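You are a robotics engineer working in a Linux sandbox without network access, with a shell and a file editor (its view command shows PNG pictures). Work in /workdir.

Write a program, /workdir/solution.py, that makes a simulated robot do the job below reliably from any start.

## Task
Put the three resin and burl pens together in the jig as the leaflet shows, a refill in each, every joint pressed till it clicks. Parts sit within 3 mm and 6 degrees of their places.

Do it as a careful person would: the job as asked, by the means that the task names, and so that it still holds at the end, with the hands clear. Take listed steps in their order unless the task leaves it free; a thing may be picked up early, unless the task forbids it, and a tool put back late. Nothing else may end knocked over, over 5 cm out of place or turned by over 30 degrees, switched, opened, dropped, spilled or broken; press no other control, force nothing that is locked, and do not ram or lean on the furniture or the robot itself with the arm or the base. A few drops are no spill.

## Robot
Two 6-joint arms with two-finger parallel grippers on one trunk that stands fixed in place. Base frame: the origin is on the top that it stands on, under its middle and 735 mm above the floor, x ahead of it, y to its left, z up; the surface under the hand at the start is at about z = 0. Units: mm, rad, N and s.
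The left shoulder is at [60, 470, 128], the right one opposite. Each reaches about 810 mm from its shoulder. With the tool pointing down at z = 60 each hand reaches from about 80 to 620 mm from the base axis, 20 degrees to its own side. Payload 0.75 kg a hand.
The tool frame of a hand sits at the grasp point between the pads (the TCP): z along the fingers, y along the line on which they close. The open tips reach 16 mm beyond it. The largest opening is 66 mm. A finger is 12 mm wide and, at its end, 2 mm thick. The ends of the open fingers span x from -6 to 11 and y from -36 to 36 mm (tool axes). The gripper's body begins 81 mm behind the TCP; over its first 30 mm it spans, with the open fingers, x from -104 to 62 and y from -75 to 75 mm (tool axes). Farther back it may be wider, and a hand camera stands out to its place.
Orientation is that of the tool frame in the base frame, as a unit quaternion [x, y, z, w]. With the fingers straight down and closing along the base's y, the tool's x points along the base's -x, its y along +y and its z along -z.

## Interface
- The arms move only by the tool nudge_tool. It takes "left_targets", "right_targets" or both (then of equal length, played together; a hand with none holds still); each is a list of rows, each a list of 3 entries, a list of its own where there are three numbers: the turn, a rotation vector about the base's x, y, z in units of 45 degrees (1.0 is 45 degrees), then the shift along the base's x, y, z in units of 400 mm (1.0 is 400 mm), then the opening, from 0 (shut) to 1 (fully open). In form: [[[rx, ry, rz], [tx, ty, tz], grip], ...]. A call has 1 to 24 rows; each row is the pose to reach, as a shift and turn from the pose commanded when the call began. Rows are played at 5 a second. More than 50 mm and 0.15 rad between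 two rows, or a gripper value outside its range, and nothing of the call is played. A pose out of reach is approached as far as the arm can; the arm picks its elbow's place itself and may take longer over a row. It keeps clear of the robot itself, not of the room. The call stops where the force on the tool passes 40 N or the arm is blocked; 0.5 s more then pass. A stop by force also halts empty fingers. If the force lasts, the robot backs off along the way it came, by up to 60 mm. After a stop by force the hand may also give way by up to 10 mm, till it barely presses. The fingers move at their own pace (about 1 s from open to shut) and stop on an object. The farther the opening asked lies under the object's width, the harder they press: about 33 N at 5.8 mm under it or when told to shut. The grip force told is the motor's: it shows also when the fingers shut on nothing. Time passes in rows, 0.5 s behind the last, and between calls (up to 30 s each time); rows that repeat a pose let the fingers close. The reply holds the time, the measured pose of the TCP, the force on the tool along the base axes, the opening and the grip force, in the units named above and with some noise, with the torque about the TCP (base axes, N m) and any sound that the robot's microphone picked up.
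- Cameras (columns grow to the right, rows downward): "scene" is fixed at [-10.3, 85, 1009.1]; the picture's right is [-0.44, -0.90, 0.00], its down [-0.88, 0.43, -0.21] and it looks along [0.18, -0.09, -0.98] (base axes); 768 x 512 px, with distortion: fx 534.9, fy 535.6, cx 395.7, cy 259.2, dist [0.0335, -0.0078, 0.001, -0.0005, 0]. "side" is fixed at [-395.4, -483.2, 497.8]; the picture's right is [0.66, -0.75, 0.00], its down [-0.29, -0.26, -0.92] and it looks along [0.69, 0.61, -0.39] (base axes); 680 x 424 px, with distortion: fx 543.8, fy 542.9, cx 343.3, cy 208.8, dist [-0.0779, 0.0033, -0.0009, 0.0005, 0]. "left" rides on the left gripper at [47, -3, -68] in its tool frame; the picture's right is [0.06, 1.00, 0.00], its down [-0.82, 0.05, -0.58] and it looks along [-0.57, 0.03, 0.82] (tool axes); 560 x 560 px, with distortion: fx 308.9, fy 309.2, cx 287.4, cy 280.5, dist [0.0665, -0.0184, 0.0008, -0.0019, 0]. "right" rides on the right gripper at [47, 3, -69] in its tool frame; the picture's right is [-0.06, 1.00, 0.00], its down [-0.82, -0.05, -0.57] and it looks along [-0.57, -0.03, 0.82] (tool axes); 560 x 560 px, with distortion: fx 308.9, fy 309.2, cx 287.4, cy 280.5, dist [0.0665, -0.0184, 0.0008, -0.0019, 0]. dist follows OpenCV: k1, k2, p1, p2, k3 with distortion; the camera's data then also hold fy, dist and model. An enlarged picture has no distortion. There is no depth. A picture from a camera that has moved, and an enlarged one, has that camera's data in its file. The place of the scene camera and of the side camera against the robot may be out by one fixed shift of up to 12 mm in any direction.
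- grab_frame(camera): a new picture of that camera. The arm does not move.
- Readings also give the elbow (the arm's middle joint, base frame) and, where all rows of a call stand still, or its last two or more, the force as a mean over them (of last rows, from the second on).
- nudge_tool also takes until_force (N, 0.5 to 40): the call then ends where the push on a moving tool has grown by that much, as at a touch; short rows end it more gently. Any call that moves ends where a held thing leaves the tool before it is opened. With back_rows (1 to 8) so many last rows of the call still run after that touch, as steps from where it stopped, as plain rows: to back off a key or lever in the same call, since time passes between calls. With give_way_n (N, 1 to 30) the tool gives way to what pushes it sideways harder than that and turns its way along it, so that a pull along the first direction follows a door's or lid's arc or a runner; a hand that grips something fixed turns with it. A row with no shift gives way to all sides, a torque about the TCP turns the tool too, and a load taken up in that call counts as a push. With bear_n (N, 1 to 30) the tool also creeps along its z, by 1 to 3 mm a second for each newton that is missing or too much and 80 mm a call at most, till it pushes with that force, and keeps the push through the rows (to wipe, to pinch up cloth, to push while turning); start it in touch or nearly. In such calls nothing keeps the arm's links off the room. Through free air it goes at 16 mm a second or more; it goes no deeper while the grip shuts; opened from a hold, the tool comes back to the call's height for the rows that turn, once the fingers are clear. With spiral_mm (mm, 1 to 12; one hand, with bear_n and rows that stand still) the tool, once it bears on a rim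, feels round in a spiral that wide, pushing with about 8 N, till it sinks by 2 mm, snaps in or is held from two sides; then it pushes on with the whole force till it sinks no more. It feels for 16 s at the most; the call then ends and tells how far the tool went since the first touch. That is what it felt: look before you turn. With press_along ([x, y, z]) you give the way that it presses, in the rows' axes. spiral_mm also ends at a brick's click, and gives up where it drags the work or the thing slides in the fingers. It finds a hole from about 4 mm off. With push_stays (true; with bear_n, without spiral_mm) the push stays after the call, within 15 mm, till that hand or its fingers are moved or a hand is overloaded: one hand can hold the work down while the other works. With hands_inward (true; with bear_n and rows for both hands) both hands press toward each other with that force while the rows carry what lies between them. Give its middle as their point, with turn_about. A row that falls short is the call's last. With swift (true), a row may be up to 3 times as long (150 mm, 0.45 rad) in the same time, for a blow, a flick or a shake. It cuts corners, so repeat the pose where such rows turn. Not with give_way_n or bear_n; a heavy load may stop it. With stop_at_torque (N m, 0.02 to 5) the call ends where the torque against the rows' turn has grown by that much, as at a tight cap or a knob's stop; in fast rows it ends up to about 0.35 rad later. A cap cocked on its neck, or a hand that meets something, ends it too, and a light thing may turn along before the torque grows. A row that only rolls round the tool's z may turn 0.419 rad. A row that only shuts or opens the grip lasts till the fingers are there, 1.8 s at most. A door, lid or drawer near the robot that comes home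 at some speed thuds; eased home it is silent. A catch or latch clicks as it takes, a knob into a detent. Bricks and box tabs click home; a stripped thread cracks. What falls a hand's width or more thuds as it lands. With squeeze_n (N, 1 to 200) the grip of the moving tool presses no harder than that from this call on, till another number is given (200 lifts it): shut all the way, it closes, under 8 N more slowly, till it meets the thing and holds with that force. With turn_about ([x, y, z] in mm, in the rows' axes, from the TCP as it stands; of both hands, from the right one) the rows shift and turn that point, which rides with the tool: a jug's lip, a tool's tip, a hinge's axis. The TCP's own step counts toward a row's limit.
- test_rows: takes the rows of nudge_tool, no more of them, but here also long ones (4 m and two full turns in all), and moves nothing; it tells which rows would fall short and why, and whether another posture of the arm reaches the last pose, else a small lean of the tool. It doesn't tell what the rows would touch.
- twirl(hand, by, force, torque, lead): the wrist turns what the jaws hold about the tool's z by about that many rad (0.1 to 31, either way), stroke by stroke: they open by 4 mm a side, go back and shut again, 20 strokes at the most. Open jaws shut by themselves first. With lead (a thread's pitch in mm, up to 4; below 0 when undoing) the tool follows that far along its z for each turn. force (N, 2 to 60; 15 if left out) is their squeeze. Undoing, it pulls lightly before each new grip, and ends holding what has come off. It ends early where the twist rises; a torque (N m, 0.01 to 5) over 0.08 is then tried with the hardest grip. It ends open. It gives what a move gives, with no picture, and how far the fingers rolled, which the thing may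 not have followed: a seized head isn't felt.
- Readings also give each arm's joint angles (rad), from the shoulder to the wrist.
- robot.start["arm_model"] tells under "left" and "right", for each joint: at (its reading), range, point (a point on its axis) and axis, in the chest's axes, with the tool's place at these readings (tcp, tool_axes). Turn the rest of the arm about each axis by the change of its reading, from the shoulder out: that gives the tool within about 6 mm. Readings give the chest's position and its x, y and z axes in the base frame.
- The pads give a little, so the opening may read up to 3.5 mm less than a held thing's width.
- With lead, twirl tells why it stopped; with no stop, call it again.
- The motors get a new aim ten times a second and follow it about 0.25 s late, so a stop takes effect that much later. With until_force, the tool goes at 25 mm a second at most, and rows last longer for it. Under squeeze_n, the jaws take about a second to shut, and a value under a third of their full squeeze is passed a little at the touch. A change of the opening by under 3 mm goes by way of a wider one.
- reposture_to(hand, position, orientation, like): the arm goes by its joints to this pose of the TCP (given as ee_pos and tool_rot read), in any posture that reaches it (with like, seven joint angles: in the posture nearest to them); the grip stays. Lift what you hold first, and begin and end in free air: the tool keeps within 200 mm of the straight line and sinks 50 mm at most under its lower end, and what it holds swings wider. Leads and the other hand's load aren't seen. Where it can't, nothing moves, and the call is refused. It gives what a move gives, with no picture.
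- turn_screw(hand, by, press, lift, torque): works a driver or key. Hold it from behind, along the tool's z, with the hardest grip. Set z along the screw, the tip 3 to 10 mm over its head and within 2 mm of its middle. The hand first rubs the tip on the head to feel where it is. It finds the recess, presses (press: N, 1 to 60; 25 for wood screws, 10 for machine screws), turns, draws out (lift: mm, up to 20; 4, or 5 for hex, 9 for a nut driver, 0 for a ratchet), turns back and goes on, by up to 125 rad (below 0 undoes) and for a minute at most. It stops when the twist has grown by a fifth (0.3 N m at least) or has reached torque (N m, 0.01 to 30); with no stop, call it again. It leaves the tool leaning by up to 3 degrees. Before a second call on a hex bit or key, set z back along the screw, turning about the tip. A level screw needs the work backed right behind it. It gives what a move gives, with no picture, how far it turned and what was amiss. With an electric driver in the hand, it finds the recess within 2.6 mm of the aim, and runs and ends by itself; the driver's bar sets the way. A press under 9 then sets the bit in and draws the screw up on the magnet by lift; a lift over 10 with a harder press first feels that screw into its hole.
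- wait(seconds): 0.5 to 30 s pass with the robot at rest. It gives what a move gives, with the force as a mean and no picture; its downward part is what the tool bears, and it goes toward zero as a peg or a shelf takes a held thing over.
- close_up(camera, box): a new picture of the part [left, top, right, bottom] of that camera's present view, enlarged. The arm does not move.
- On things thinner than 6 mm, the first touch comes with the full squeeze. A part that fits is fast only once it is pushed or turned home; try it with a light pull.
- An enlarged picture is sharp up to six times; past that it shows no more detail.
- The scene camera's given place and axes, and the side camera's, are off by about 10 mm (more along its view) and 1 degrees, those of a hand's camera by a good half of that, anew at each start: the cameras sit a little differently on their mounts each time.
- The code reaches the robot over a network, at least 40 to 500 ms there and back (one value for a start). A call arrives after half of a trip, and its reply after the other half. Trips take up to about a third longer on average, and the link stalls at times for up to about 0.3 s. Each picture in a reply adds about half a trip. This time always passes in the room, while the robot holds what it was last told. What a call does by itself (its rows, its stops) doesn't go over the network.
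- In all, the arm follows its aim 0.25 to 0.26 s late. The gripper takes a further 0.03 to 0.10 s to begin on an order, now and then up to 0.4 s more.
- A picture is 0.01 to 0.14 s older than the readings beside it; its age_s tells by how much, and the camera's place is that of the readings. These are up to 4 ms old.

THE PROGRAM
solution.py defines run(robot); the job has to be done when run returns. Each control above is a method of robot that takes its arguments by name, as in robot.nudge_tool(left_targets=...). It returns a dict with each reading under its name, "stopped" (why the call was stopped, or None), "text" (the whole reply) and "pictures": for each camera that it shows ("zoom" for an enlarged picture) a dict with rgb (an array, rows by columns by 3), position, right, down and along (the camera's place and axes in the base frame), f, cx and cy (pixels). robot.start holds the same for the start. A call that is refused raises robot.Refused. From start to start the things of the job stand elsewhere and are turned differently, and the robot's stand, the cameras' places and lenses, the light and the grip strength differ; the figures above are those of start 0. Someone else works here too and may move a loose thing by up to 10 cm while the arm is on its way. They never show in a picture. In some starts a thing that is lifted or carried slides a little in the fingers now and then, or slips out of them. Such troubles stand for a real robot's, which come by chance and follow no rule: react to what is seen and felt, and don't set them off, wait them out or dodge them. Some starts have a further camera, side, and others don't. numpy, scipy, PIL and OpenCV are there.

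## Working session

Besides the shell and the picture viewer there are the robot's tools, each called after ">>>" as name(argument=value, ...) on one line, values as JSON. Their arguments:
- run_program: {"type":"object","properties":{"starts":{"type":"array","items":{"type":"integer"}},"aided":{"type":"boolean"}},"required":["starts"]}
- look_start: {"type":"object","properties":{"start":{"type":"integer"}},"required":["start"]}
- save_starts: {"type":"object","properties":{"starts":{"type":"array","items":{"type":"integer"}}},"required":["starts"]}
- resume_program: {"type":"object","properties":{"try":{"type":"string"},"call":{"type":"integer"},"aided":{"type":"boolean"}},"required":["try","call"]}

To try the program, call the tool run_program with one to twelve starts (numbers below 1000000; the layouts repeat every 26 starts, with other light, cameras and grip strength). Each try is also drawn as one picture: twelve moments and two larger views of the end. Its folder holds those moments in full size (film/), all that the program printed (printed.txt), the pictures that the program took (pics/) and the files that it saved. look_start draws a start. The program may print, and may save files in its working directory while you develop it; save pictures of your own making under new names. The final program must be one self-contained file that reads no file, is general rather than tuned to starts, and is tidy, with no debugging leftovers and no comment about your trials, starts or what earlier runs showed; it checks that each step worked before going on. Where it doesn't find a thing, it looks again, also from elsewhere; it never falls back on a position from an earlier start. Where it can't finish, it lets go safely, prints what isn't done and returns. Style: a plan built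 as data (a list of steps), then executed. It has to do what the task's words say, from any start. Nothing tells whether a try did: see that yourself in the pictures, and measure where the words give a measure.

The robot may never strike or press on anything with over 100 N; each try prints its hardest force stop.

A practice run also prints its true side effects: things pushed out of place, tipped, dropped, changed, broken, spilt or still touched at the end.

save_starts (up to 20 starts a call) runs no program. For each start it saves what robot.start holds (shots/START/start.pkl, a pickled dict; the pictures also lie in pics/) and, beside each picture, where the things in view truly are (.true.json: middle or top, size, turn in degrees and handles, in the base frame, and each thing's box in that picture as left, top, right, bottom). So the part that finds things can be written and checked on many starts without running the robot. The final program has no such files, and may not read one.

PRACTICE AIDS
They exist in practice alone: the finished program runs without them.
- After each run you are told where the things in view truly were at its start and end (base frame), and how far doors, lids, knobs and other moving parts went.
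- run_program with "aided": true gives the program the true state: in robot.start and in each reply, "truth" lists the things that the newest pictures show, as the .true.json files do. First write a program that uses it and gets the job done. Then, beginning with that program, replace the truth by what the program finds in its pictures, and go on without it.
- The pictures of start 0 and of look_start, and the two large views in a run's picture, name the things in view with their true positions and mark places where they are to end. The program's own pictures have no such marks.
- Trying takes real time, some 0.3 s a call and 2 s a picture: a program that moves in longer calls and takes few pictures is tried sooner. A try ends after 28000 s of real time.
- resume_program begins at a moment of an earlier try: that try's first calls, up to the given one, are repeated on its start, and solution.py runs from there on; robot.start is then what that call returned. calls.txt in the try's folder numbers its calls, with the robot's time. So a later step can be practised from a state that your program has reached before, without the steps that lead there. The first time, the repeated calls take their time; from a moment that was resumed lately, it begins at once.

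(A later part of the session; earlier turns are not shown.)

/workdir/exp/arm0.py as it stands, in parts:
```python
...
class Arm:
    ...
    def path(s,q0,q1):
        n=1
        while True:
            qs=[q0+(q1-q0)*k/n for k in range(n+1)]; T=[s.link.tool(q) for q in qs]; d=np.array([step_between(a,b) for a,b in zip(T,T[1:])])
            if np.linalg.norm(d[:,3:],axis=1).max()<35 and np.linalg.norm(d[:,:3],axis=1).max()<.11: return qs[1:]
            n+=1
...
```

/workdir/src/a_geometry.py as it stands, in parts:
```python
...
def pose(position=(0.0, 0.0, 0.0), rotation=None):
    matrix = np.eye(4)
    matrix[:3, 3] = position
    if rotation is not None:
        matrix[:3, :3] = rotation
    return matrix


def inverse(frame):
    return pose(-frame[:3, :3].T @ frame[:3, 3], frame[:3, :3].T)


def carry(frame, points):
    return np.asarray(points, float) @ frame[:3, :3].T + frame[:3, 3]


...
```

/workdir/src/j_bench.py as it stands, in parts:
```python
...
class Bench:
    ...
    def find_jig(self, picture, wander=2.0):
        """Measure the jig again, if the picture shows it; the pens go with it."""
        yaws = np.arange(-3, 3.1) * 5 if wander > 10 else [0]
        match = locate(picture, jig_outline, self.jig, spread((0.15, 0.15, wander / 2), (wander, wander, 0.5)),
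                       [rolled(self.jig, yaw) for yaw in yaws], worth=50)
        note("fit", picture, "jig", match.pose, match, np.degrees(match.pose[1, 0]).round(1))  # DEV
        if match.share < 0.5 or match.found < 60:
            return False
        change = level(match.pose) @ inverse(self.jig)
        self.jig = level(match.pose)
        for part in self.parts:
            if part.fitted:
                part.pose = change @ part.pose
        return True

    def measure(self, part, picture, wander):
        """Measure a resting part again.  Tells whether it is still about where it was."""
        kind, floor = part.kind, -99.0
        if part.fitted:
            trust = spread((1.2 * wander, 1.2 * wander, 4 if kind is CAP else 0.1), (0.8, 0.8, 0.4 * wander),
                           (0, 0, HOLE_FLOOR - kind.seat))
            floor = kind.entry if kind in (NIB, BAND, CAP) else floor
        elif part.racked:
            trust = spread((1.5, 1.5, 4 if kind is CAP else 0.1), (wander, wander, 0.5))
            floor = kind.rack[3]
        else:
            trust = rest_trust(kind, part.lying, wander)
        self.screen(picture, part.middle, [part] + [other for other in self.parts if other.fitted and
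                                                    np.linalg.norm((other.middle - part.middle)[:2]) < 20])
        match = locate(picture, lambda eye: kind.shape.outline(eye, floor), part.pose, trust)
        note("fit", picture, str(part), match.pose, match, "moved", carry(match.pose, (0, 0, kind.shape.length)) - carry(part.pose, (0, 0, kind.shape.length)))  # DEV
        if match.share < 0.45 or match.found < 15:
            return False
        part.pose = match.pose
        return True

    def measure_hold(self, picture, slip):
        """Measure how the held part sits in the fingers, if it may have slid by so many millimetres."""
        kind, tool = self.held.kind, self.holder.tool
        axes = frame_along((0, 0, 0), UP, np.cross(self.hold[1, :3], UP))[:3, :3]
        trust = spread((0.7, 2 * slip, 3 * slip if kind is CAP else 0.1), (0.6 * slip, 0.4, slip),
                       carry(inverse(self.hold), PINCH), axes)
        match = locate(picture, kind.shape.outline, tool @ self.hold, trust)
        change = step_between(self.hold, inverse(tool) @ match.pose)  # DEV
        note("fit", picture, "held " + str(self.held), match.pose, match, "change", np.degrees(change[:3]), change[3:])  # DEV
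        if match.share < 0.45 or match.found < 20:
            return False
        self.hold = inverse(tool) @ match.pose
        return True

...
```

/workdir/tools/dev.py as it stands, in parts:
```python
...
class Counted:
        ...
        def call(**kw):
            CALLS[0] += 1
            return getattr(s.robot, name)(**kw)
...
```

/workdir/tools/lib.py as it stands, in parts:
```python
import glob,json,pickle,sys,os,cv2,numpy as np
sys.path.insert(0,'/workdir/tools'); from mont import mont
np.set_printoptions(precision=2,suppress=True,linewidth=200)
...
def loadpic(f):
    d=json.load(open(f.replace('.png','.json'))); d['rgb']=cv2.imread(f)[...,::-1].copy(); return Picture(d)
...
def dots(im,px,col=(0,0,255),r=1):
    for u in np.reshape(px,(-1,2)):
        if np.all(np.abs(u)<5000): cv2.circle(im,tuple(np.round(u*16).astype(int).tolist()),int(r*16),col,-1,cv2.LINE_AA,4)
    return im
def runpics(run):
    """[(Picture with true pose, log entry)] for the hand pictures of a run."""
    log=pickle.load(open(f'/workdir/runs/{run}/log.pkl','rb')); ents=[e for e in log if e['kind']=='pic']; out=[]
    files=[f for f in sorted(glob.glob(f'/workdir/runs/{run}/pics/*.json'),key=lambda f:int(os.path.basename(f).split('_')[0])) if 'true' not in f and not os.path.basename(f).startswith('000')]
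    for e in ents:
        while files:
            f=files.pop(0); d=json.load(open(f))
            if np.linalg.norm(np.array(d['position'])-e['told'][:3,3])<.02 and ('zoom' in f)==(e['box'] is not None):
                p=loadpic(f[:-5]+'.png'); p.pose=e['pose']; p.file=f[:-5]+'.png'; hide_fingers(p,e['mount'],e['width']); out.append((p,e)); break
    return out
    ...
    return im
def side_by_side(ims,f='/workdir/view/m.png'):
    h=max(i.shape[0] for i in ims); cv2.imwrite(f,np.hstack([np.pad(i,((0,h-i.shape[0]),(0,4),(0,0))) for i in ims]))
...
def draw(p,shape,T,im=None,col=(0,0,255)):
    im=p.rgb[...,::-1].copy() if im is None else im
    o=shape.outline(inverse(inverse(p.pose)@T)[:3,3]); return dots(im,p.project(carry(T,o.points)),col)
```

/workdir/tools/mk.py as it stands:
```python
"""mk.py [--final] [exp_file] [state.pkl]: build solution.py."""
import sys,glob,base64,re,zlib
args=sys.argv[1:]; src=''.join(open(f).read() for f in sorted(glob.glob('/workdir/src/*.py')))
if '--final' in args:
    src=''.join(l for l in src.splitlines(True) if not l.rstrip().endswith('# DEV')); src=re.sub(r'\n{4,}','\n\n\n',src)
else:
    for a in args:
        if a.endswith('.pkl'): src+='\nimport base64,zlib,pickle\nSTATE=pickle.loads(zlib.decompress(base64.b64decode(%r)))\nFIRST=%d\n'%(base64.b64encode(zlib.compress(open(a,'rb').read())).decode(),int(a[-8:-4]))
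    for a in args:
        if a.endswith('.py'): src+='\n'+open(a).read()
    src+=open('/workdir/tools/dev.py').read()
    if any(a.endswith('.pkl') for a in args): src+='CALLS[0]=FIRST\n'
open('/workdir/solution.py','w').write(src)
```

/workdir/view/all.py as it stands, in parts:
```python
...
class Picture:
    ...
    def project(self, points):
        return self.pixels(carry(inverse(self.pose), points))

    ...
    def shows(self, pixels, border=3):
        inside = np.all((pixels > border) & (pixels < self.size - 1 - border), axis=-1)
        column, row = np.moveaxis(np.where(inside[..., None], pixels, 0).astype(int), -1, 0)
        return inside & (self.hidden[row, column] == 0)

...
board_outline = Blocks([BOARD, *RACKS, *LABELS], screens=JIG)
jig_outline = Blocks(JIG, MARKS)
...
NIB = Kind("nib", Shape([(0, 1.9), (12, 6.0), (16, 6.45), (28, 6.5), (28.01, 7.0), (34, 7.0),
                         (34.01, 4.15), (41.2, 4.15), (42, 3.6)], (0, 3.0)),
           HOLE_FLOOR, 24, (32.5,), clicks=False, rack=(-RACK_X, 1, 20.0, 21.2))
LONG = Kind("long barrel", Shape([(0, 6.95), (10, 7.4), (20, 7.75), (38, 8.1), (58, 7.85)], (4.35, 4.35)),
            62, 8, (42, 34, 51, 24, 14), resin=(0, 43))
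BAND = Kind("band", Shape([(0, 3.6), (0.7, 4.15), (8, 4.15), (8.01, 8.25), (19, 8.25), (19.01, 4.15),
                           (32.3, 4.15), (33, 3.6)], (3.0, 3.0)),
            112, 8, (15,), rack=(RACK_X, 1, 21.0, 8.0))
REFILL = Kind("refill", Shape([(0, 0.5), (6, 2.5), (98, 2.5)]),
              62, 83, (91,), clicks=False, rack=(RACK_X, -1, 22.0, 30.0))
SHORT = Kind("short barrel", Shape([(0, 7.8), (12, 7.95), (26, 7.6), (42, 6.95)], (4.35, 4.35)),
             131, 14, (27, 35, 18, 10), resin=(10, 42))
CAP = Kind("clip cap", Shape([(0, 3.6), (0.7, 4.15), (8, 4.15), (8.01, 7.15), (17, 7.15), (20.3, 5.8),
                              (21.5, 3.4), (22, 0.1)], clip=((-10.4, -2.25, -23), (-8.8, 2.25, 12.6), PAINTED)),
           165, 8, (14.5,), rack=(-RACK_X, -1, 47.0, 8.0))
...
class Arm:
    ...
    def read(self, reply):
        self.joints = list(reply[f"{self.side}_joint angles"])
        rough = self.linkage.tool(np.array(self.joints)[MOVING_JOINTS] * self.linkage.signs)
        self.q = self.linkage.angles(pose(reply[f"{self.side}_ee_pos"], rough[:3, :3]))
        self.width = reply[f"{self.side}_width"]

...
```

```bash
cd /workdir && cat runs/018_start0/out.txt | cut -c1-220; tail -5 runs/018_start0/calls.txt
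```

```text
   fingers left 1.0
   fingers right 0.9827586206896551
   board 703 816
   look 5 right 151/158 [ 0.6  1.1 -0.6] [-11.5  -9.3  -0.2]
   fit 5 jig 27/52 [-1.4 -0.2  0. ] axis [ 0. -0.] 0.5
   spot red short barrel 0.81 [ -11.7 -337.4   30. ] (array([ -10.8, -337.6,   21. ]), 0)
   look 8 right 242/261 [ 0.1  0.1 -0. ] [-2.1 -0.4 -1.7]
   fit 8 jig 175/218 [0.2 0.1 0. ] axis [-0.1  0. ] -0.1
   spot red long barrel 0.03 [-119.3   29.8   30. ] (array([-122.5,   33.7,   28.8]), 0)
   spot purple short barrel 0.34 [-173.2  -81.1   30. ] (array([-171.8,  -81.7,   21.4]), 0)
   spot purple long barrel 0.27 [-124.8   25.4   30. ] (array([-122.6,   33.7,   28.8]), 0)
   spot teal short barrel 0.73 [ 138.4 -207.8   30. ] (array([ 120.8, -201.9,   39.1]), 0)
   look 16 left 303/318 [-0.8  2.4 -0.7] [-12.8  -0.8   0.8]
   fit 16 jig 161/220 [ 0.7 -0.7  0. ] axis [-0.1  0. ] 0.0
   spot red long barrel 0.84 [139.5 268.6  30. ] (array([133.3, 265.5,  47. ]), 0)
   spot purple long barrel 0.14 [-167.3  -68.4   30. ] (array([-174.1, -101.5,    8.4]), 89)
   look 20 left 284/295 [0.2 0.2 0. ] [-1.2 -0.8  0.5]
   fit 20 jig 26/52 [ 0.2 -0.2 -0. ] axis [-0.  0.] -0.3
   spot teal long barrel 0.67 [-171.  156.   30.] (array([-171.8,  146.3,   29.2]), 0)
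   look 24 right 310/361 [-0.2  0.  -0. ] [ 1.2 -1.4  0.6]
   fit 24 jig 0/2 [ 0.7 -0.7  0. ] axis [0. 0.] 0.0
   look 26 right 507/645 [ 0.1 -0.1  0.1] [ 0.4 -0.4  0.3]
   fit 26 jig 251/350 [ 0.6  0.2 -0. ] axis [-0. -0.] -0.2
   spot purple short barrel 0.9 [-172.   -85.5   30. ] (array([-172.2,  -80.8,   21.2]), 0)
   spot purple long barrel 0.7 [-125.4   13.7   30. ] (array([-122.9,   34.3,   29.2]), 0)
   colours {('nib', 160.0): array([137.,  97.,  34.], dtype=float32), ('nib', 212.0): array([141., 132., 116.], dtype=float32), ('nib', 264.0): array([43., 37., 33.], dtype=float32), ('band', 160.0): array([125., 114.,  
== checkpoint 28 gold nib cpu 14
   take gold nib left (32.5, 0, 0) roll -60 cost 0.39
   look 32 left 351/407 [-0.   0.2 -0.1] [1.9 0.4 1. ]
   fit 32 gold nib 81/137 [-73.1 160.1  19.9] axis [ 0.3 -0.2] moved [ 0.1 -0.1 -0.1]
   fit 34 gold nib 110/136 [-73.1 159.4  20.6] axis [0.1 0.1] moved [-0.2 -0.5  0.6]
   settle [-0.1 -0.7 -0.1]
   width 11.7 hold error [ 0.7 -0.5 -0.1]
== checkpoint 38 gold nib held cpu 15
   look 40 left 155/176 [-0.  -0.   0.1] [ 0.  -0.1  0.2]
   fit 41 held gold nib 86/124 [-67.   36.1 120.9] axis [-6.   9.6] change [0.5 0.8 0. ] [-1.7  0.3  0.7]
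   fit 41 jig 151/166 [ 0.4 -0.1  0.1] axis [-0.  0.] -0.0
   put roll -60 cost 0.34 tilt 1
   fit 43 held gold nib 73/123 [-18.5  63.   76.2] axis [ 0.1 -0.5] change [ 0.2  0.2 -0. ] [-0.   0.1 -0.2]
   settle [-0.7  2.1 -0.5]
   settle [ 0.3 -0.8  0.2]
   settle [-0.3  0.5  0. ]
   settle [ 0.4 -0.1  0.2]
   lowered [-0.4  0.2  0.8]
   fit 52 gold nib 99/131 [-18.9  61.4  28.2] axis [-0.4  0.4] moved [-0.6 -0.2  0.2]
== checkpoint 52 silver nib cpu 15
   take silver nib left (32.5, 0, 0) roll -60 cost 0.3
   look 55 left 371/437 [-0. -0. -0.] [-0.1 -0.  -0.3]
   fit 55 silver nib 90/137 [-73.1 212.2  20.1] axis [ 0.5 -0.7] moved [ 0.2 -0.3  0.1]
   fit 57 silver nib 101/138 [-73.1 211.6  20.6] axis [0.  0.1] moved [-0.3 -0.1  0.5]
   settle [ 0.2 -0.5  0.7]
   width 11.7 hold error [ 0.5 -0.1  0.7]
== checkpoint 61 silver nib held cpu 16
   look 63 left 101/102 [0.  0.  0.1] [ 0.1 -0.1  0.5]
   fit 64 held silver nib 81/119 [-71.7 -18.5 124.6] axis [-3.5 10.9] change [-0.1  0.5  0. ] [-1.   0.   0.7]
   fit 64 jig 91/126 [ 0.3 -0.3  0.2] axis [-0.  0.] -0.0
   put roll -70 cost 0.45 tilt 1
   fit 66 held silver nib 62/120 [-19.9   0.7  77.3] axis [ 0.4 -0.1] change [-0.2  0.4  0. ] [-0.1 -0.2 -0.2]
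   settle [ 0.1 -1.3  1.4]
   settle [-0.5  1.2  1.4]
   settle [-1.3  1.9 -0.5]
   settle [-0.3 -0.7 -0.1]
   settle [-0.4 -0.5 -0.3]
   settle [ 0.3 -0.1  0.2]
   lowered [-0.3  0.2  0.8]
   fit 77 silver nib 91/132 [-18.8  -1.3  27.9] axis [-0.4  0.5] moved [-0.3 -0.6 -0.1]
== checkpoint 77 black nib cpu 16
   take black nib left (32.5, 0, 0) roll -45 cost 0.3
   look 80 left 273/288 [ 0.  -0.1  0. ] [-0.3  0.1 -0.3]
   fit 80 black nib 81/137 [-73.3 264.   19.9] axis [ 0.4 -0.4] moved [-0.  -0.3 -0.1]
   fit 82 black nib 108/137 [-73.1 263.6  20.2] axis [-0.1 -0. ] moved [-0.1 -0.1  0.3]
   settle [ 0.6 -0.9  0.4]
   settle [-1.7  2.4 -1.4]
   settle [-0.  -0.3 -0.1]
   width 11.3 hold error [ 0.1 -0.2 -0.1]
== checkpoint 88 black nib held cpu 16
   look 90 left 112/129 [0.  0.1 0. ] [0.7 0.  0.1]
   fit 91 held black nib 81/120 [-71.3 -79.7 124.2] axis [-3.4 10.9] change [-0.4  0.4 -0. ] [-0.8 -0.2  0.8]
   fit 91 jig 77/109 [ 0.5 -0.1  0.2] axis [-0.  0.] -0.1
   put roll -70 cost 0.35 tilt 1
   fit 93 held black nib 82/120 [-18.4 -61.2  78.1] axis [ 0.1 -0. ] change [ 0.2  0.1 -0. ] [-0.1  0.1 -0.1]
   settle [-1.1 -1.2  0.3]
   settle [-0.9  1.   0.1]
   settle [-0.5  0.1 -1.8]
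   settle [-0.6  0.4 -2.3]
   settle [ 0.  -0.4 -0.6]
   settle [ 0.4  0.1 -0.1]
   lowered [-0.4 -0.   1.1]
   fit 104 black nib 103/131 [-18.7 -62.7  28.2] axis [ 0.1 -0.1] moved [-0.  -0.7  0.2]
== checkpoint 104 teal long barrel cpu 17
   take teal long barrel left (42, 0, 0) roll -75 cost 0.02
   look 107 left 326/380 [0.  0.1 0. ] [-0.1 -0.4  0.3]
   fit 107 teal long barrel 84/154 [-171.6  146.    -0. ] axis [-0.2 -0.1] moved [ 0.1 -0.4 -0.2]
   fit 109 teal long barrel 112/152 [-172.3  146.     0.4] axis [ 0.1 -0.2] moved [-0.4 -0.1  0.4]
   settle [ 0.3 -1.4 -0. ]
   settle [-0.   0.9 -1.2]
   settle [-0.2 -2.1  0.6]
   settle [-0.6  1.1 -0.5]
   settle [ 0.2 -0.8  0.1]
   width 14.4 hold error [ 0.6 -0.1  0. ]
== checkpoint 118 teal long barrel held cpu 17
   look 120 left 170/189 [ 0.  -0.1 -0. ] [-0.4  0.1 -0.4]
   fit 121 held teal long barrel 74/97 [-64.2  32.7 131.9] axis [-6.9 10.7] change [ 0.6 -0.7  0. ] [-0.1  0.5  1.2]
   fit 121 jig 96/126 [ 0.4 -0.1  0.1] axis [-0.  0.] -0.0
   fit 122 gold nib 107/132 [-18.   61.5  28.4] axis [-0.4  0.6] moved [0.8 0.2 0.2]
   put roll -60 cost 0.0 tilt 1
   fit 124 held teal long barrel 57/76 [-19.5  62.6  95.7] axis [-0.1  0.2] change [-0.1  0.3 -0. ] [-0.  -0.   0.1]
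   fit 124 gold nib 65/89 [-18.4  61.3  28.5] axis [-0.6  0.7] moved [-0.5 -0.   0. ]
   settle [-0.4 -0.1  0. ]
   bear 3 [-0.   0.5  7. ] pinch [0.1 0.3] [-2.  -4.   1.3  2.6 -2.6 -2.6] 14.4
   bear 6 [-0.3  0.4  5. ] pinch [-0.3  0.4] [-1.2 -1.2 -5.1  2.5  5.1 -1.7] 14.4
   bear 9 [-0.2  0.7  4.1] pinch [-0.2  0.6] [-0.7 -0.4 -2.6  0.5  0.6 -1.3] 14.4
   ! call 130 ['heard: snap'] None
   bear 12 [-0.8  1.3  0.2] pinch [-0.7  1. ] [-1.1 -4.1 -7.5  2.5  5.3 -1.6] 14.4
   bear 16 [-1.4  1.7  0.2] pinch [-1.4  1.5] [ 1.   3.1 -6.1 -0.1 -1.3  1.1] 14.4
   bear 16 [-1.1  1.1  0.3] pinch [-1.2  0.9] [ 1.2  2.1 -3.  -0.1 -2.5  1.4] 14.4
   bear 6 [-1.   1.1  0.5] pinch [-1.   0.8] [ 0.9 -0.3  1.2 -0.1 -7.2  1.1] 14.4
   bear 0 [-0.7  0.9  0.7] pinch [-0.8  0.6] [ 1.6  0.1  0.4 -2.1 -4.8  1.7] 14.4
   fit 137 teal long barrel 116/152 [-18.7  61.8  62. ] axis [0.2 0. ] moved [ 0.  -0.1 -0. ]
== checkpoint 137 red long barrel cpu 18
   take red long barrel left (42, 0, 0) roll -30 cost 0.01
   look 140 left 85/112 [ 0.1 -0.1 -0. ] [-0.9 -0.2 -0.3]
   fit 140 red long barrel 131/154 [131.6 263.9  17.6] axis [0.2 0.2] moved [-1.6 -1.4 -0.4]
   fit 142 red long barrel 102/152 [132.  264.3  17.3] axis [ 0.2 -0.2] moved [ 0.3 -0.1 -0.3]
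   settle [ 1.2 -0.4  1.3]
   settle [-2.   1.2 -0.7]
   settle [ 0.2 -0.1 -0.5]
   width 14.4 hold error [ 0.4 -0.  -0.5]
== checkpoint 148 red long barrel held cpu 18
   look 150 left 103/124 [-0.   0.1 -0. ] [0.5 0.2 0.6]
   fit 151 held red long barrel 75/98 [-69.  -21.8 129.9] axis [-4.5 11.8] change [ 0.3 -0.4  0. ] [-0.4  0.3  0.9]
   fit 151 jig 50/89 [ 0.4 -0.7 -0.1] axis [-0.  0.] 0.1
Traceback (most recent call last):
  File "solution.py", line 1892, in run
    try: _run(Counted(robot))
         ~~~~^^^^^^^^^^^^^^^^
  File "solution.py", line 1827, in run
    work(bench)
    ~~~~^^^^^^^
  File "solution.py", line 1817, in work
    assembler.fit(part, pen)
    ~~~~~~~~~~~~~^^^^^^^^^^^
  File "solution.py", line 1734, in fit
    raise Trouble("the jig is not where it was")
<run_path>.Trouble: the jig is not where it was
147 272.2 s nudge_tool
148 274.6 s nudge_tool
149 279.3 s nudge_tool
150 279.4 s grab_frame
151 279.6 s close_up
```

View /workdir/runs/018_start0/film.png

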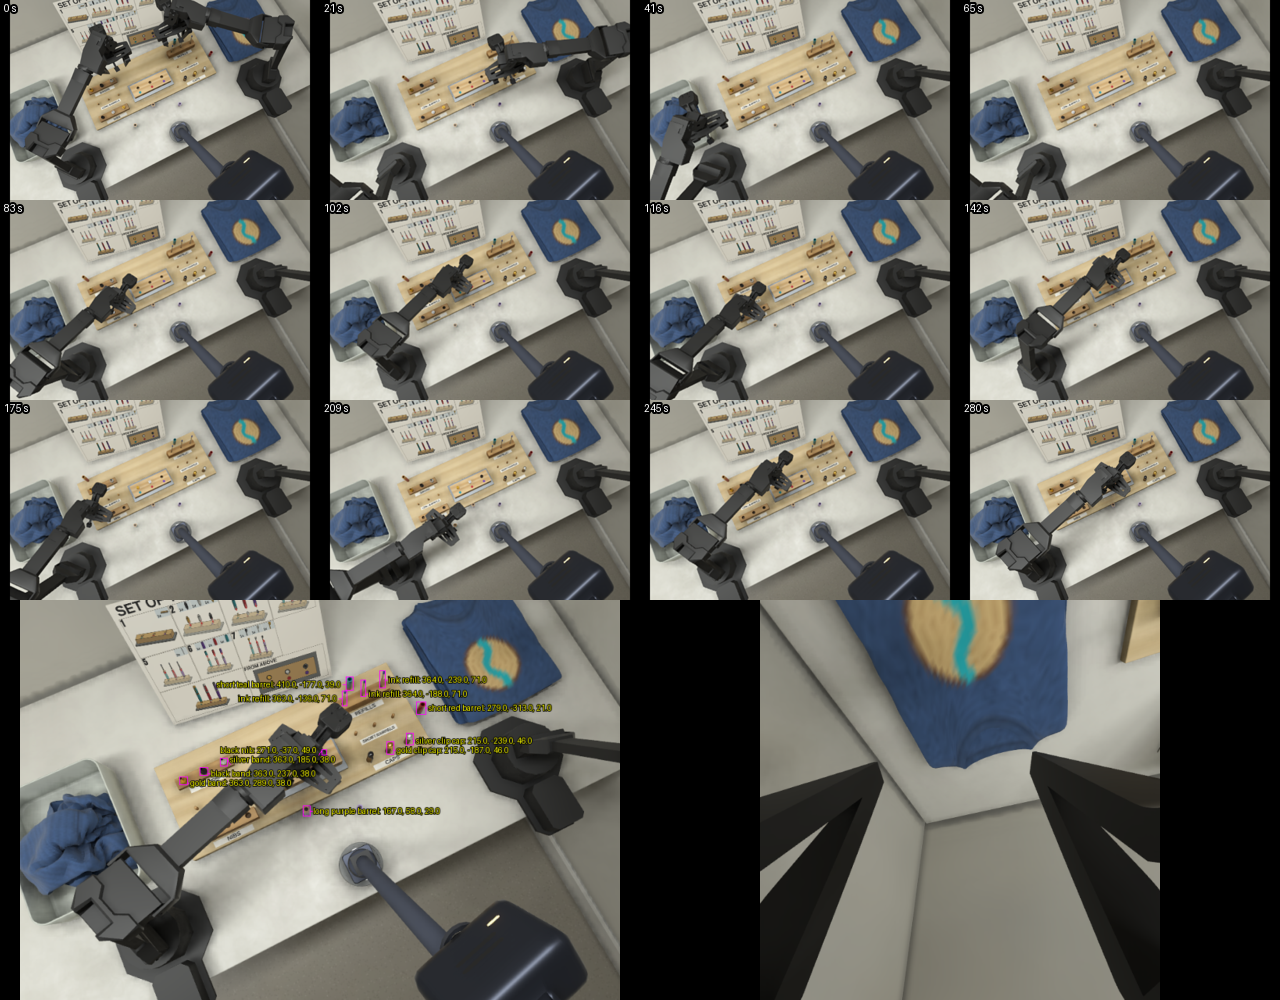

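```bash
cd /workdir && cat > tools/ov.py <<'E'
"""ov.py run call [call...] : montage of logged pictures with their fits (raw: prefix r)"""
import sys; sys.path.insert(0,'/workdir/tools')
from lib import *
run=[os.path.basename(r) for r in glob.glob('/workdir/runs/'+sys.argv[1]+'*')][0]
args=sys.argv[2:]; size=480; cols=3
while args[0].startswith('-'):
    a=args.pop(0)
    if a.startswith('-s'): size=int(a[2:])
    if a.startswith('-c'): cols=int(a[2:])
want=[(a.startswith('r'),int(a.lstrip('r'))) for a in args]
pics={e['call']:(p,e) for p,e in runpics(run,{c for _,c in want})}
ims=[]
for raw,c in want:
    if c not in pics: print('no',c,sorted(pics)); continue
    p,e=pics[c]; im=p.rgb[...,::-1].copy()
    if not raw:
        if e['box'] is None:
            o=board_outline(p.pose[:3,3]); px=p.project(o.points); dots(im,px[p.shows(px)],(0,200,0))
        for name,T in e['fits']:
            if name=='jig':
                o=jig_outline(inverse(inverse(p.pose)@T)[:3,3]); dots(im,p.project(carry(T,o.points)),(255,0,0))
            else:
                k=next((k for k in (NIB,LONG,BAND,REFILL,SHORT,CAP) if name.endswith(k.name)),None)
                if k: draw(p,k.shape,T,im)
    im=cv2.resize(im,(size,size*im.shape[0]//im.shape[1]),interpolation=cv2.INTER_AREA); cv2.putText(im,str(c),(4,18),0,.6,(0,255,255),2); ims.append(im)
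h=max(i.shape[0] for i in ims); ims=[np.pad(i,((0,h-i.shape[0]),(0,0),(0,0))) for i in ims]
cols=min(cols,len(ims))
while len(ims)%cols: ims.append(ims[0]*0)
cv2.imwrite('/workdir/view/m.png',np.vstack([np.hstack(ims[i:i+cols]) for i in range(0,len(ims),cols)]))
E
python3 - <<'E'
s=open('/workdir/tools/lib.py').read()
s=s.replace("def runpics(run):","def runpics(run,calls=None):").replace("                p=loadpic(f[:-5]+'.png'); p.pose","                if calls is not None and e['call'] not in calls: break\n                p=loadpic(f[:-5]+'.png'); p.pose")
open('/workdir/tools/lib.py','w').write(s)
E
python3 tools/ov.py 018 150 120 124 126 109 137
```

```text
(no output)
```

View /workdir/view/m.png

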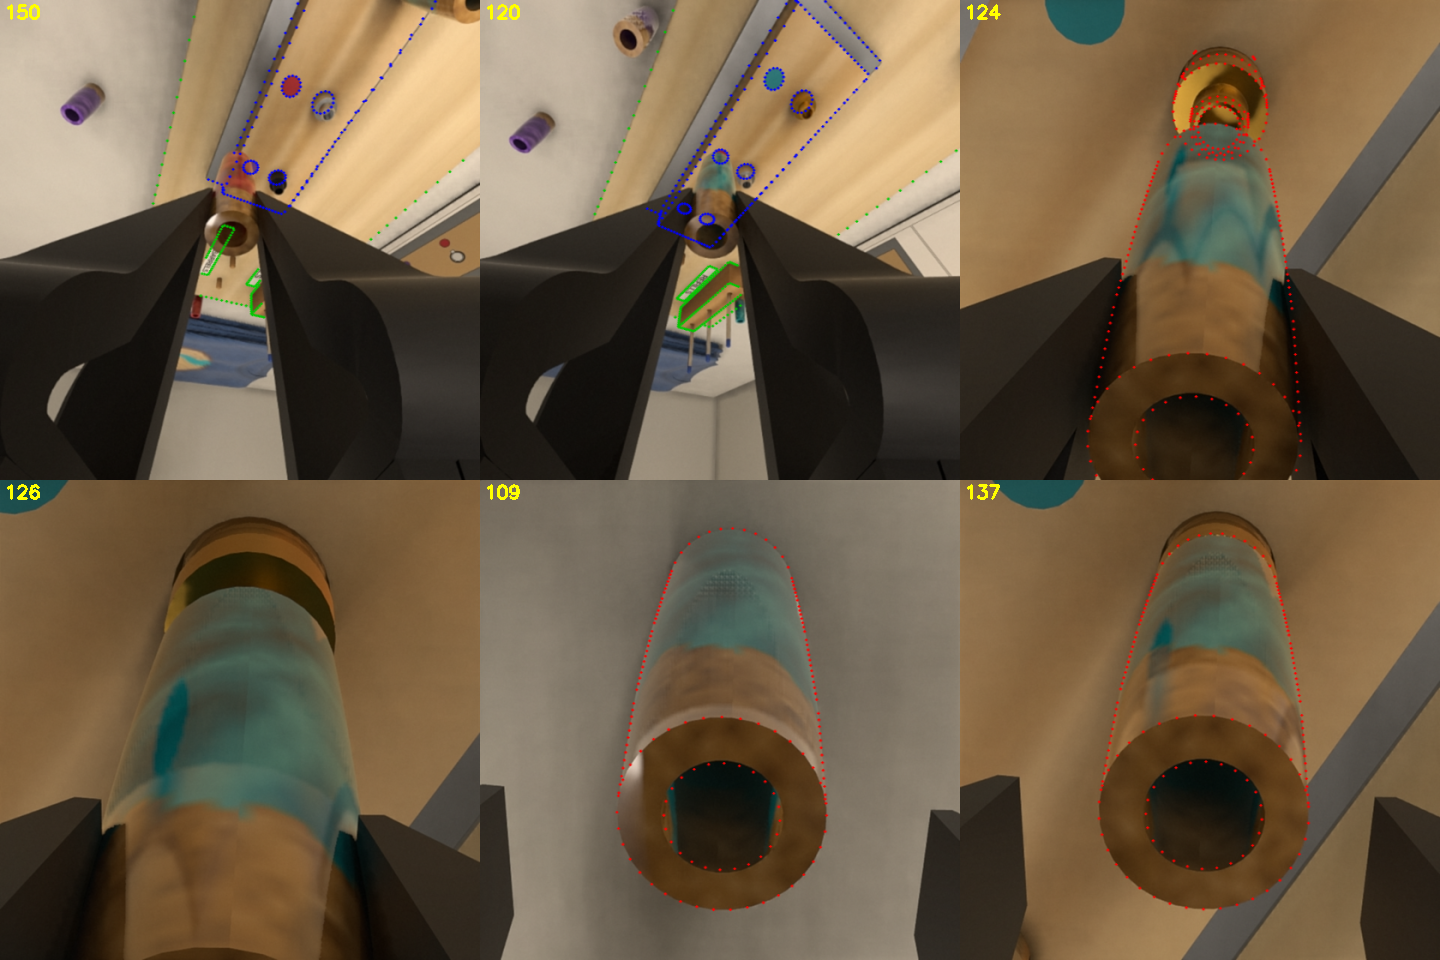

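```bash
cd /workdir && sed -i 's/if match.share < 0.5 or match.found < 60:/if match.share < 0.45 or match.found < (60 if wander > 10 else 25):/' src/j_bench.py && python3 tools/mk.py runs/018_start0/state_0148.pkl
```

```text
(no output)
```

>>> resume_program(try="018_start0", call=148)

```text
start 0: the program ran to its end; ended at 433 s after 95 calls; force stops 0; side effects: none; picture: runs/019_start0/film.png
truly, at the start (base frame, mm): gold nib middle [217.0, 185.0, 41.0], turned -90.0 degrees; ink refill middle [363.0, -136.0, 71.0], turned -90.0 degrees; silver nib middle [217.0, 237.0, 41.0], turned -90.0 degrees; ink refill middle [364.0, -188.0, 71.0], turned -90.0 degrees; black nib middle [217.0, 289.0, 41.0], turned -90.0 degrees; ink refill middle [364.0, -239.0, 71.0], turned -90.0 degrees; long teal barrel middle [118.0, 171.0, 29.0], turned -33.0 degrees; gold band middle [363.0, 289.0, 38.0], turned -90.0 degrees; short teal barrel middle [410.0, -177.0, 39.0], turned 100.0 degrees; gold clip cap middle [215.0, -187.0, 46.0], turned -90.0 degrees; long red barrel middle [422.0, 290.0, 47.0], turned 25.0 degrees; silver band middle [363.0, 185.0, 38.0], turned -90.0 degrees; short red barrel middle [279.0, -313.0, 21.0], turned 137.0 degrees; silver clip cap middle [215.0, -239.0, 46.0], turned -90.0 degrees; long purple barrel middle [167.0, 58.0, 29.0], turned -35.0 degrees; black band middle [363.0, 237.0, 38.0], turned -90.0 degrees
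truly, at the end (base frame, mm): gold nib middle [271.0, 87.0, 49.0], turned -89.0 degrees; ink refill middle [362.0, -136.0, 71.0], turned -90.0 degrees; silver nib middle [271.0, 25.0, 49.0], turned -100.0 degrees; ink refill middle [364.0, -188.0, 71.0], turned -90.0 degrees; black nib middle [271.0, -37.0, 49.0], turned -115.0 degrees; ink refill middle [364.0, -239.0, 71.0], turned -90.0 degrees; long teal barrel middle [271.0, 87.0, 91.0], turned -17.0 degrees; gold band middle [271.0, 87.0, 129.0], turned -128.0 degrees; short teal barrel middle [410.0, -177.0, 39.0], turned 100.0 degrees; gold clip cap middle [215.0, -187.0, 46.0], turned -90.0 degrees; long red barrel middle [271.0, 25.0, 91.0], turned -14.0 degrees; silver band middle [363.0, 185.0, 38.0], turned -90.0 degrees; short red barrel middle [279.0, -313.0, 21.0], turned 137.0 degrees; silver clip cap middle [215.0, -239.0, 46.0], turned -90.0 degrees; long purple barrel middle [271.0, -37.0, 91.0], turned -53.0 degrees; black band middle [363.0, 237.0, 38.0], turned -90.0 degrees
Traceback (most recent call last):
<run_path>.Trouble: it is not in its seat
```

```bash
cd /workdir && cat runs/019_start0/out.txt | cut -c1-200 | grep -v '^  File\|^    '; tail -2 runs/019_start0/calls.txt; ls runs/019_start0/pics | tail -8
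```

```text
== checkpoint 148 red long barrel cpu 1
   look 150 left 102/124 [-0.   0.1  0. ] [0.3 0.2 0.6]
   fit 151 held red long barrel 75/98 [-69.1 -21.5 130. ] axis [-4.5 11.8] change [ 0.3 -0.4  0. ] [-0.4  0.3  0.9]
   fit 151 jig 50/89 [ 0.4 -0.5 -0.1] axis [-0.  0.] 0.1
   fit 152 silver nib 108/132 [-18.1  -1.1  28.2] axis [-0.4  0.7] moved [0.6 0.4 0.3]
   put roll -70 cost 0.0 tilt 1
   fit 154 held red long barrel 58/77 [-19.1   0.3  95.2] axis [-0.   0.5] change [-0.2  0.2 -0. ] [ 0.1 -0.  -0.1]
   fit 154 silver nib 67/86 [-18.4  -1.3  28.2] axis [-0.3  0.8] moved [-0.2 -0.1  0. ]
   settle [-0.1 -1.3  0.8]
   settle [-1.3  2.6 -1.4]
   settle [-0.5  0.9  1.5]
   settle [-1.1  2.  -0.9]
   settle [-0.4  0.1 -0.1]
   bear 3 [0.2 0.8 6.2] pinch [0.2 0.3] [-0.8 -2.7 -3.8 -0.4  2.5 -0.1] 14.4
   bear 6 [ 0.  -0.3  5.6] pinch [ 0.  -0.7] [ 0.4 -3.2  3.3 -0.5 -2.   1. ] 14.4
   bear 9 [-0.1  0.2  3.7] pinch [-0.1 -0.2] [ 0.2 -2.3 -2.6 -0.5  2.9  0.9] 14.4
   ! call 164 ['heard: snap'] None
   bear 12 [-0.9  1.1 -0.3] pinch [-0.8  0.5] [ 0.4 -4.1 -6.8  0.5  3.9  1.1] 14.4
   bear 16 [-1.   1.1 -0.3] pinch [-0.9  0.8] [-0.1  3.6 -6.8  1.8  1.5  0.6] 14.4
   bear 16 [-1.   1.1 -0.3] pinch [-0.9  0.8] [-0.1  3.7 -6.3  1.8  0.8  0.6] 14.4
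   bear 6 [-0.8  1.2 -0.2] pinch [-0.8  0.8] [ 0.1  2.9 -4.5  0.8 -1.1  0.8] 14.4
   bear 0 [-0.4  0.8  0. ] pinch [-0.4  0.5] [-0.4  2.1 -2.5  0.8 -1.3  1.2] 14.4
   fit 171 red long barrel 102/153 [-18.5  -0.5  61.4] axis [ 0.1 -0.1] moved [ 0.3 -0.1 -0.6]
== checkpoint 171 purple long barrel cpu 1
   take purple long barrel right (42, 0, 0) roll 75 cost 0.12
   look 177 right 254/261 [ 0.   0.1 -0.1] [0.4 0.2 0.8]
   fit 177 purple long barrel 105/154 [-122.3   33.5   -0.2] axis [-0.3 -0.1] moved [ 0.4 -1.  -0.4]
   fit 179 purple long barrel 113/152 [-123.4   33.1    0.1] axis [0.1 0.1] moved [-0.7 -0.3  0.2]
   settle [0.8 0.2 1.5]
   settle [-0.4 -1.5 -0.9]
   settle [-0.4  1.  -0.3]
   settle [-0.5  0.7 -0.5]
   settle [-0.5  0.5 -0.6]
   width 13.7 hold error [ 0.6  0.9 -0.6]
== checkpoint 187 purple long barrel held cpu 2
   look 189 right 107/156 [-0.  -0.1  0. ] [-0.3  0.1 -0.4]
   fit 190 held purple long barrel 73/99 [ 36.  -88.7 122.7] axis [ -5.6 -10.5] change [-0.3  0.2 -0. ] [-0.6 -0.2 -0.8]
   fit 190 jig 187/207 [-0.1  0.1  0.2] axis [-0. -0.] 0.0
   fit 191 black nib 110/133 [-19.  -62.1  28.4] axis [ 0.1 -0.2] moved [0.2 0.4 0.1]
   put roll 60 cost 0.0 tilt 0
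   fit 193 held purple long barrel 65/81 [-18.9 -62.   97.2] axis [ 0.  -0.7] change [ 0.1 -0.1 -0. ] [-0.3  0.2  0.7]
   fit 193 black nib 66/100 [-18.8 -61.7  28.3] axis [ 0.  -0.4] moved [ 0.2  0.3 -0. ]
   settle [ 0.4  1.2 -0.9]
   settle [ 0.2  0.9 -0.2]
   settle [-1.  -1.4 -0.2]
   settle [-0.1  0.8  0.4]
   settle [-1.2 -1.7 -1. ]
   bear 3 [-0.1 -1.   7.1] pinch [ 0.3 -0.4] [ 0.7 -3.  -1.6  0.2 -1.1  1.6] 13.7
   bear 6 [-0.  -0.5  5.6] pinch [ 0.4 -0. ] [ 1.3 -2.8 -0.6 -1.8 -0.3  2.3] 13.7
   bear 9 [-0.1 -0.9  2.7] pinch [ 0.3 -0.4] [ 1.5 -2.2 -6.3 -1.8  4.8  2.5] 13.7
   ! call 204 ['heard: snap'] None
   bear 12 [-0.2 -0.8  0.2] pinch [ 0.2 -0.3] [ 1.2 -3.9 -2.1 -1.8  0.3  2.1] 13.7
   bear 16 [ 0.  -1.   0.3] pinch [ 0.3 -0.6] [ 0.8  2.2 -4.3  0.3  1.1  0.2] 13.7
   bear 16 [ 0.  -0.9  0.3] pinch [ 0.3 -0.5] [ 0.7  2.  -3.4  0.2  0.4  2.2] 13.7
   bear 6 [ 0.2 -1.   0.4] pinch [ 0.4 -0.5] [ 0.1  1.9 -2.9  2.3 -0.   1.5] 13.7
   bear 0 [ 0.7 -0.1  0.5] pinch [0.8 0.3] [0.1 0.1 0.1 2.3 0.8 1.6] 13.7
   fit 211 purple long barrel 102/152 [-18.9 -61.8  62. ] axis [-0.1 -0.4] moved [ 0.  -0.3 -0. ]
== checkpoint 211 gold band cpu 3
   take gold band left (15, 0, 0) roll -30 cost 0.55
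   look 216 left 159/169 [ 0.  -0.1 -0. ] [-0.3  0.1 -0.7]
   fit 216 gold band 88/150 [ 73.2 263.4  20.9] axis [-0.4  0.4] moved [-0.  -0.4 -0.1]
   fit 218 gold band 104/148 [ 73.1 263.2  21.2] axis [-0.3  0.1] moved [-0.  -0.3  0.3]
   settle [-0.3 -0.1 -0.4]
   width 14.8 hold error [-0.2 -0.2 -0.4]
== checkpoint 222 gold band held cpu 3
   look 224 left 190/227 [-0.   0.1 -0. ] [ 0.3 -0.   0.4]
   fit 225 held gold band 85/113 [-67.   37.8 206.6] axis [-6.1 10.1] change [ 0.1 -0.2  0. ] [1.6 0.  0.3]
   fit 225 jig 133/140 [ 0.4 -0.1 -0.1] axis [-0.  0.] -0.0
   fit 226 teal long barrel 103/154 [-18.1  61.6  61.9] axis [ 0.3 -0. ] moved [ 0.8 -0.2 -0.1]
   put roll -60 cost 0.0 tilt 0
   fit 228 held gold band 78/113 [-16.5  61.1 143.2] axis [ 0.1 -0. ] change [ 0.1 -0.3  0. ] [0.1 0.  0. ]
   fit 228 teal long barrel 94/145 [-18.3  61.5  61.9] axis [ 0.2 -0.2] moved [-0.3 -0.3  0. ]
   settle [ 0.5 -1.2  0.3]
   settle [-0.9  1.3 -0.3]
   settle [-0.2 -0.4  0.6]
   bear 3 [0.3 0.4 8.1] pinch [-0.4  1.5] [ 1.   0.2  0.1 -4.1 -1.   2. ] 14.8
   bear 6 [-0.1 -0.2  7.9] pinch [-0.7  1. ] [ 0.4  0.4 -1.1 -0.1  2.1  1.4] 14.8
   bear 9 [-1.2  1.5  0.9] pinch [-1.7  2.4] [  0.9 -11.6  -6.5  -0.1   0.4   2. ] 14.8
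   ! call 236 ['heard: snap'] None
   bear 12 [-0.3 -0.3 -0.4] pinch [-0.9  0.8] [ 1.  -4.2  1.9 -0.1 -1.3  2.2] 14.8
   bear 16 [-0.7  0.5 -0.6] pinch [-1.3  1.6] [-0.2 -1.9  2.4  1.8 -6.3 -1.2] 14.8
   bear 16 [-0.8  0.8 -0.7] pinch [-1.4  1.9] [-0.3 -0.9  0.9  1.8 -5.8 -1.3] 14.8
   bear 6 [ 0.   0.2 -0.7] pinch [-0.7  1.4] [ 0.9 -0.8  1.3 -2.3 -2.3 -0.1] 14.8
   bear 0 [-0.1  0.2 -0.4] pinch [-0.8  1.3] [ 1.1 -0.4  1.7 -2.2 -3.1  0.1] 14.4
   fit 243 gold band 61/148 [-18.3  60.9 112.3] axis [-0.  -0.6] moved [ 0.3 -1.4  0.3]
Traceback (most recent call last):
<run_path>.Trouble: it is not in its seat
242 432.8 s nudge_tool
243 433.0 s close_up
265_zoom.json
265_zoom.png
267_zoom.json
267_zoom.png
271_zoom.json
271_zoom.png
283_zoom.json
283_zoom.png
```

```bash
cd /workdir && python3 tools/ov.py 019 216 218 225 228 r232 243
```

```text
(no output)
```

View /workdir/view/m.png

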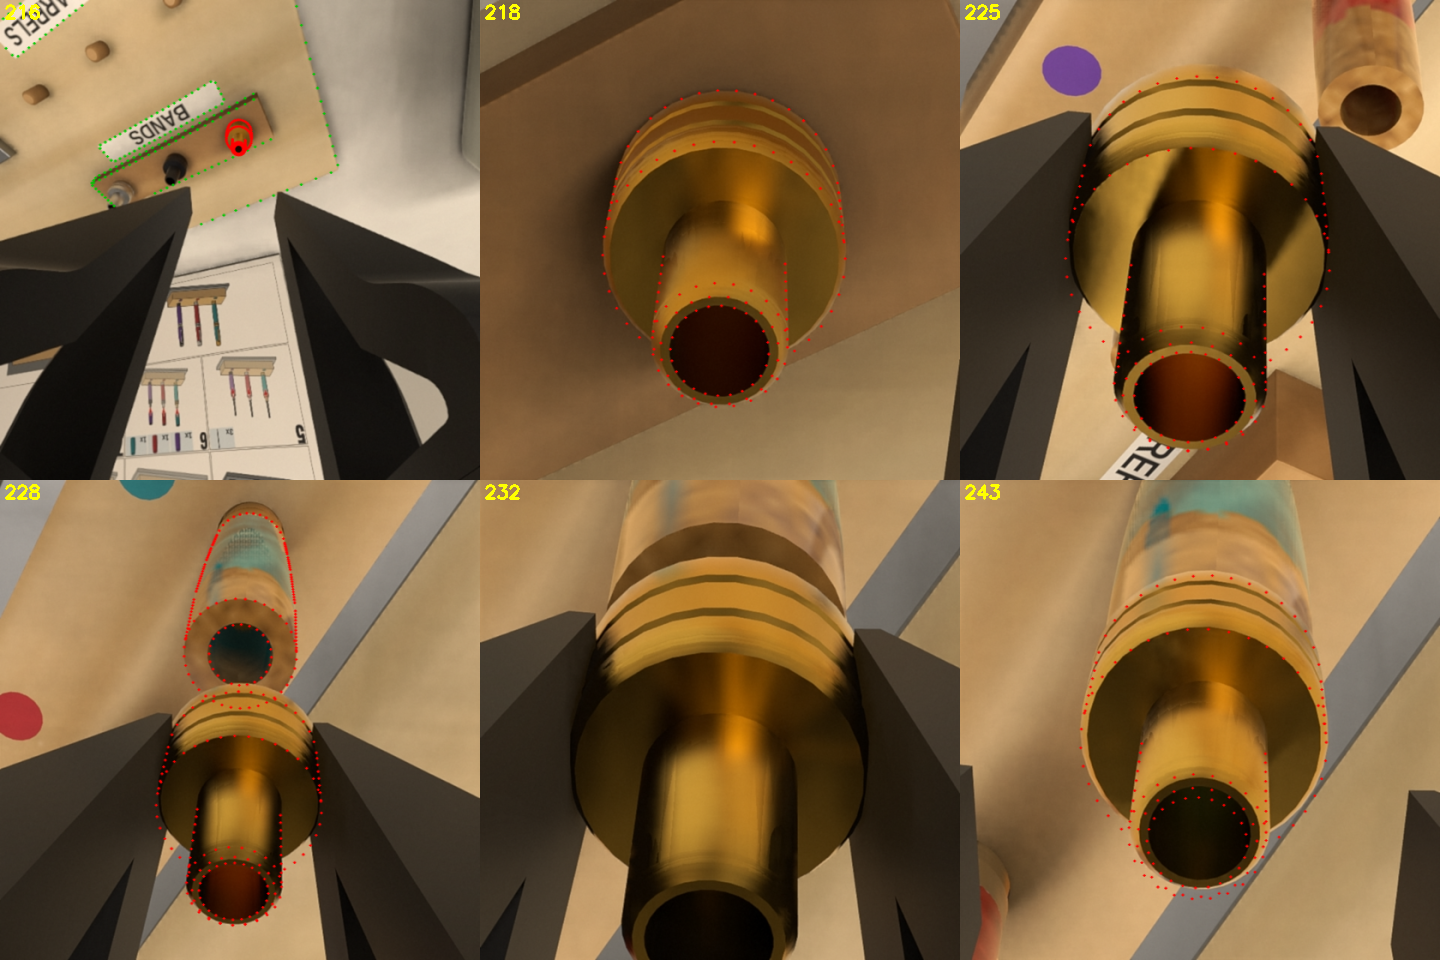

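```bash
cd /workdir && sed -i 's/if match.share < 0.45 or match.found < 15:/if match.share < 0.25 or match.found < 15:/; s/if match.share < 0.45 or match.found < 20:/if match.share < 0.25 or match.found < 15:/' src/j_bench.py && python3 tools/mk.py runs/019_start0/state_0222.pkl
```

```text
(no output)
```

>>> resume_program(try="019_start0", call=222)

```text
start 0: the program ran to its end; ended at 850 s after 218 calls; force stops 0; side effects: pn short teal is still touched; picture: runs/020_start0/film.png
truly, at the start (base frame, mm): gold nib middle [217.0, 185.0, 41.0], turned -90.0 degrees; ink refill middle [363.0, -136.0, 71.0], turned -90.0 degrees; silver nib middle [217.0, 237.0, 41.0], turned -90.0 degrees; ink refill middle [364.0, -188.0, 71.0], turned -90.0 degrees; black nib middle [217.0, 289.0, 41.0], turned -90.0 degrees; ink refill middle [364.0, -239.0, 71.0], turned -90.0 degrees; long teal barrel middle [118.0, 171.0, 29.0], turned -33.0 degrees; gold band middle [363.0, 289.0, 38.0], turned -90.0 degrees; short teal barrel middle [410.0, -177.0, 39.0], turned 100.0 degrees; gold clip cap middle [215.0, -187.0, 46.0], turned -90.0 degrees; long red barrel middle [422.0, 290.0, 47.0], turned 25.0 degrees; silver band middle [363.0, 185.0, 38.0], turned -90.0 degrees; short red barrel middle [279.0, -313.0, 21.0], turned 137.0 degrees; silver clip cap middle [215.0, -239.0, 46.0], turned -90.0 degrees; long purple barrel middle [167.0, 58.0, 29.0], turned -35.0 degrees; black band middle [363.0, 237.0, 38.0], turned -90.0 degrees
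truly, at the end (base frame, mm): gold nib middle [271.0, 87.0, 49.0], turned -101.0 degrees; ink refill middle [372.0, 129.0, 21.0], turned -140.0 degrees; silver nib middle [271.0, 24.0, 49.0], turned -101.0 degrees; ink refill middle [271.0, 25.0, 111.0], turned -61.0 degrees; black nib middle [271.0, -37.0, 49.0], turned -110.0 degrees; ink refill middle [286.0, 23.0, 55.0], turned -12.0 degrees; long teal barrel middle [271.0, 78.0, 93.0], turned -27.0 degrees; gold band middle [273.0, 66.0, 130.0], turned -136.0 degrees; short teal barrel middle [318.0, 38.0, 229.0], turned 138.0 degrees; gold clip cap middle [215.0, -187.0, 46.0], turned -90.0 degrees; long red barrel middle [271.0, 25.0, 91.0], turned -13.0 degrees; silver band middle [271.0, 26.0, 129.0], turned -113.0 degrees; short red barrel middle [279.0, -313.0, 21.0], turned 137.0 degrees; silver clip cap middle [215.0, -239.0, 46.0], turned -90.0 degrees; long purple barrel middle [270.0, -40.0, 91.0], turned -48.0 degrees; black band middle [269.0, -43.0, 128.0], turned -108.0 degrees
Traceback (most recent call last):
<run_path>.Trouble: its pen is not as it was
```

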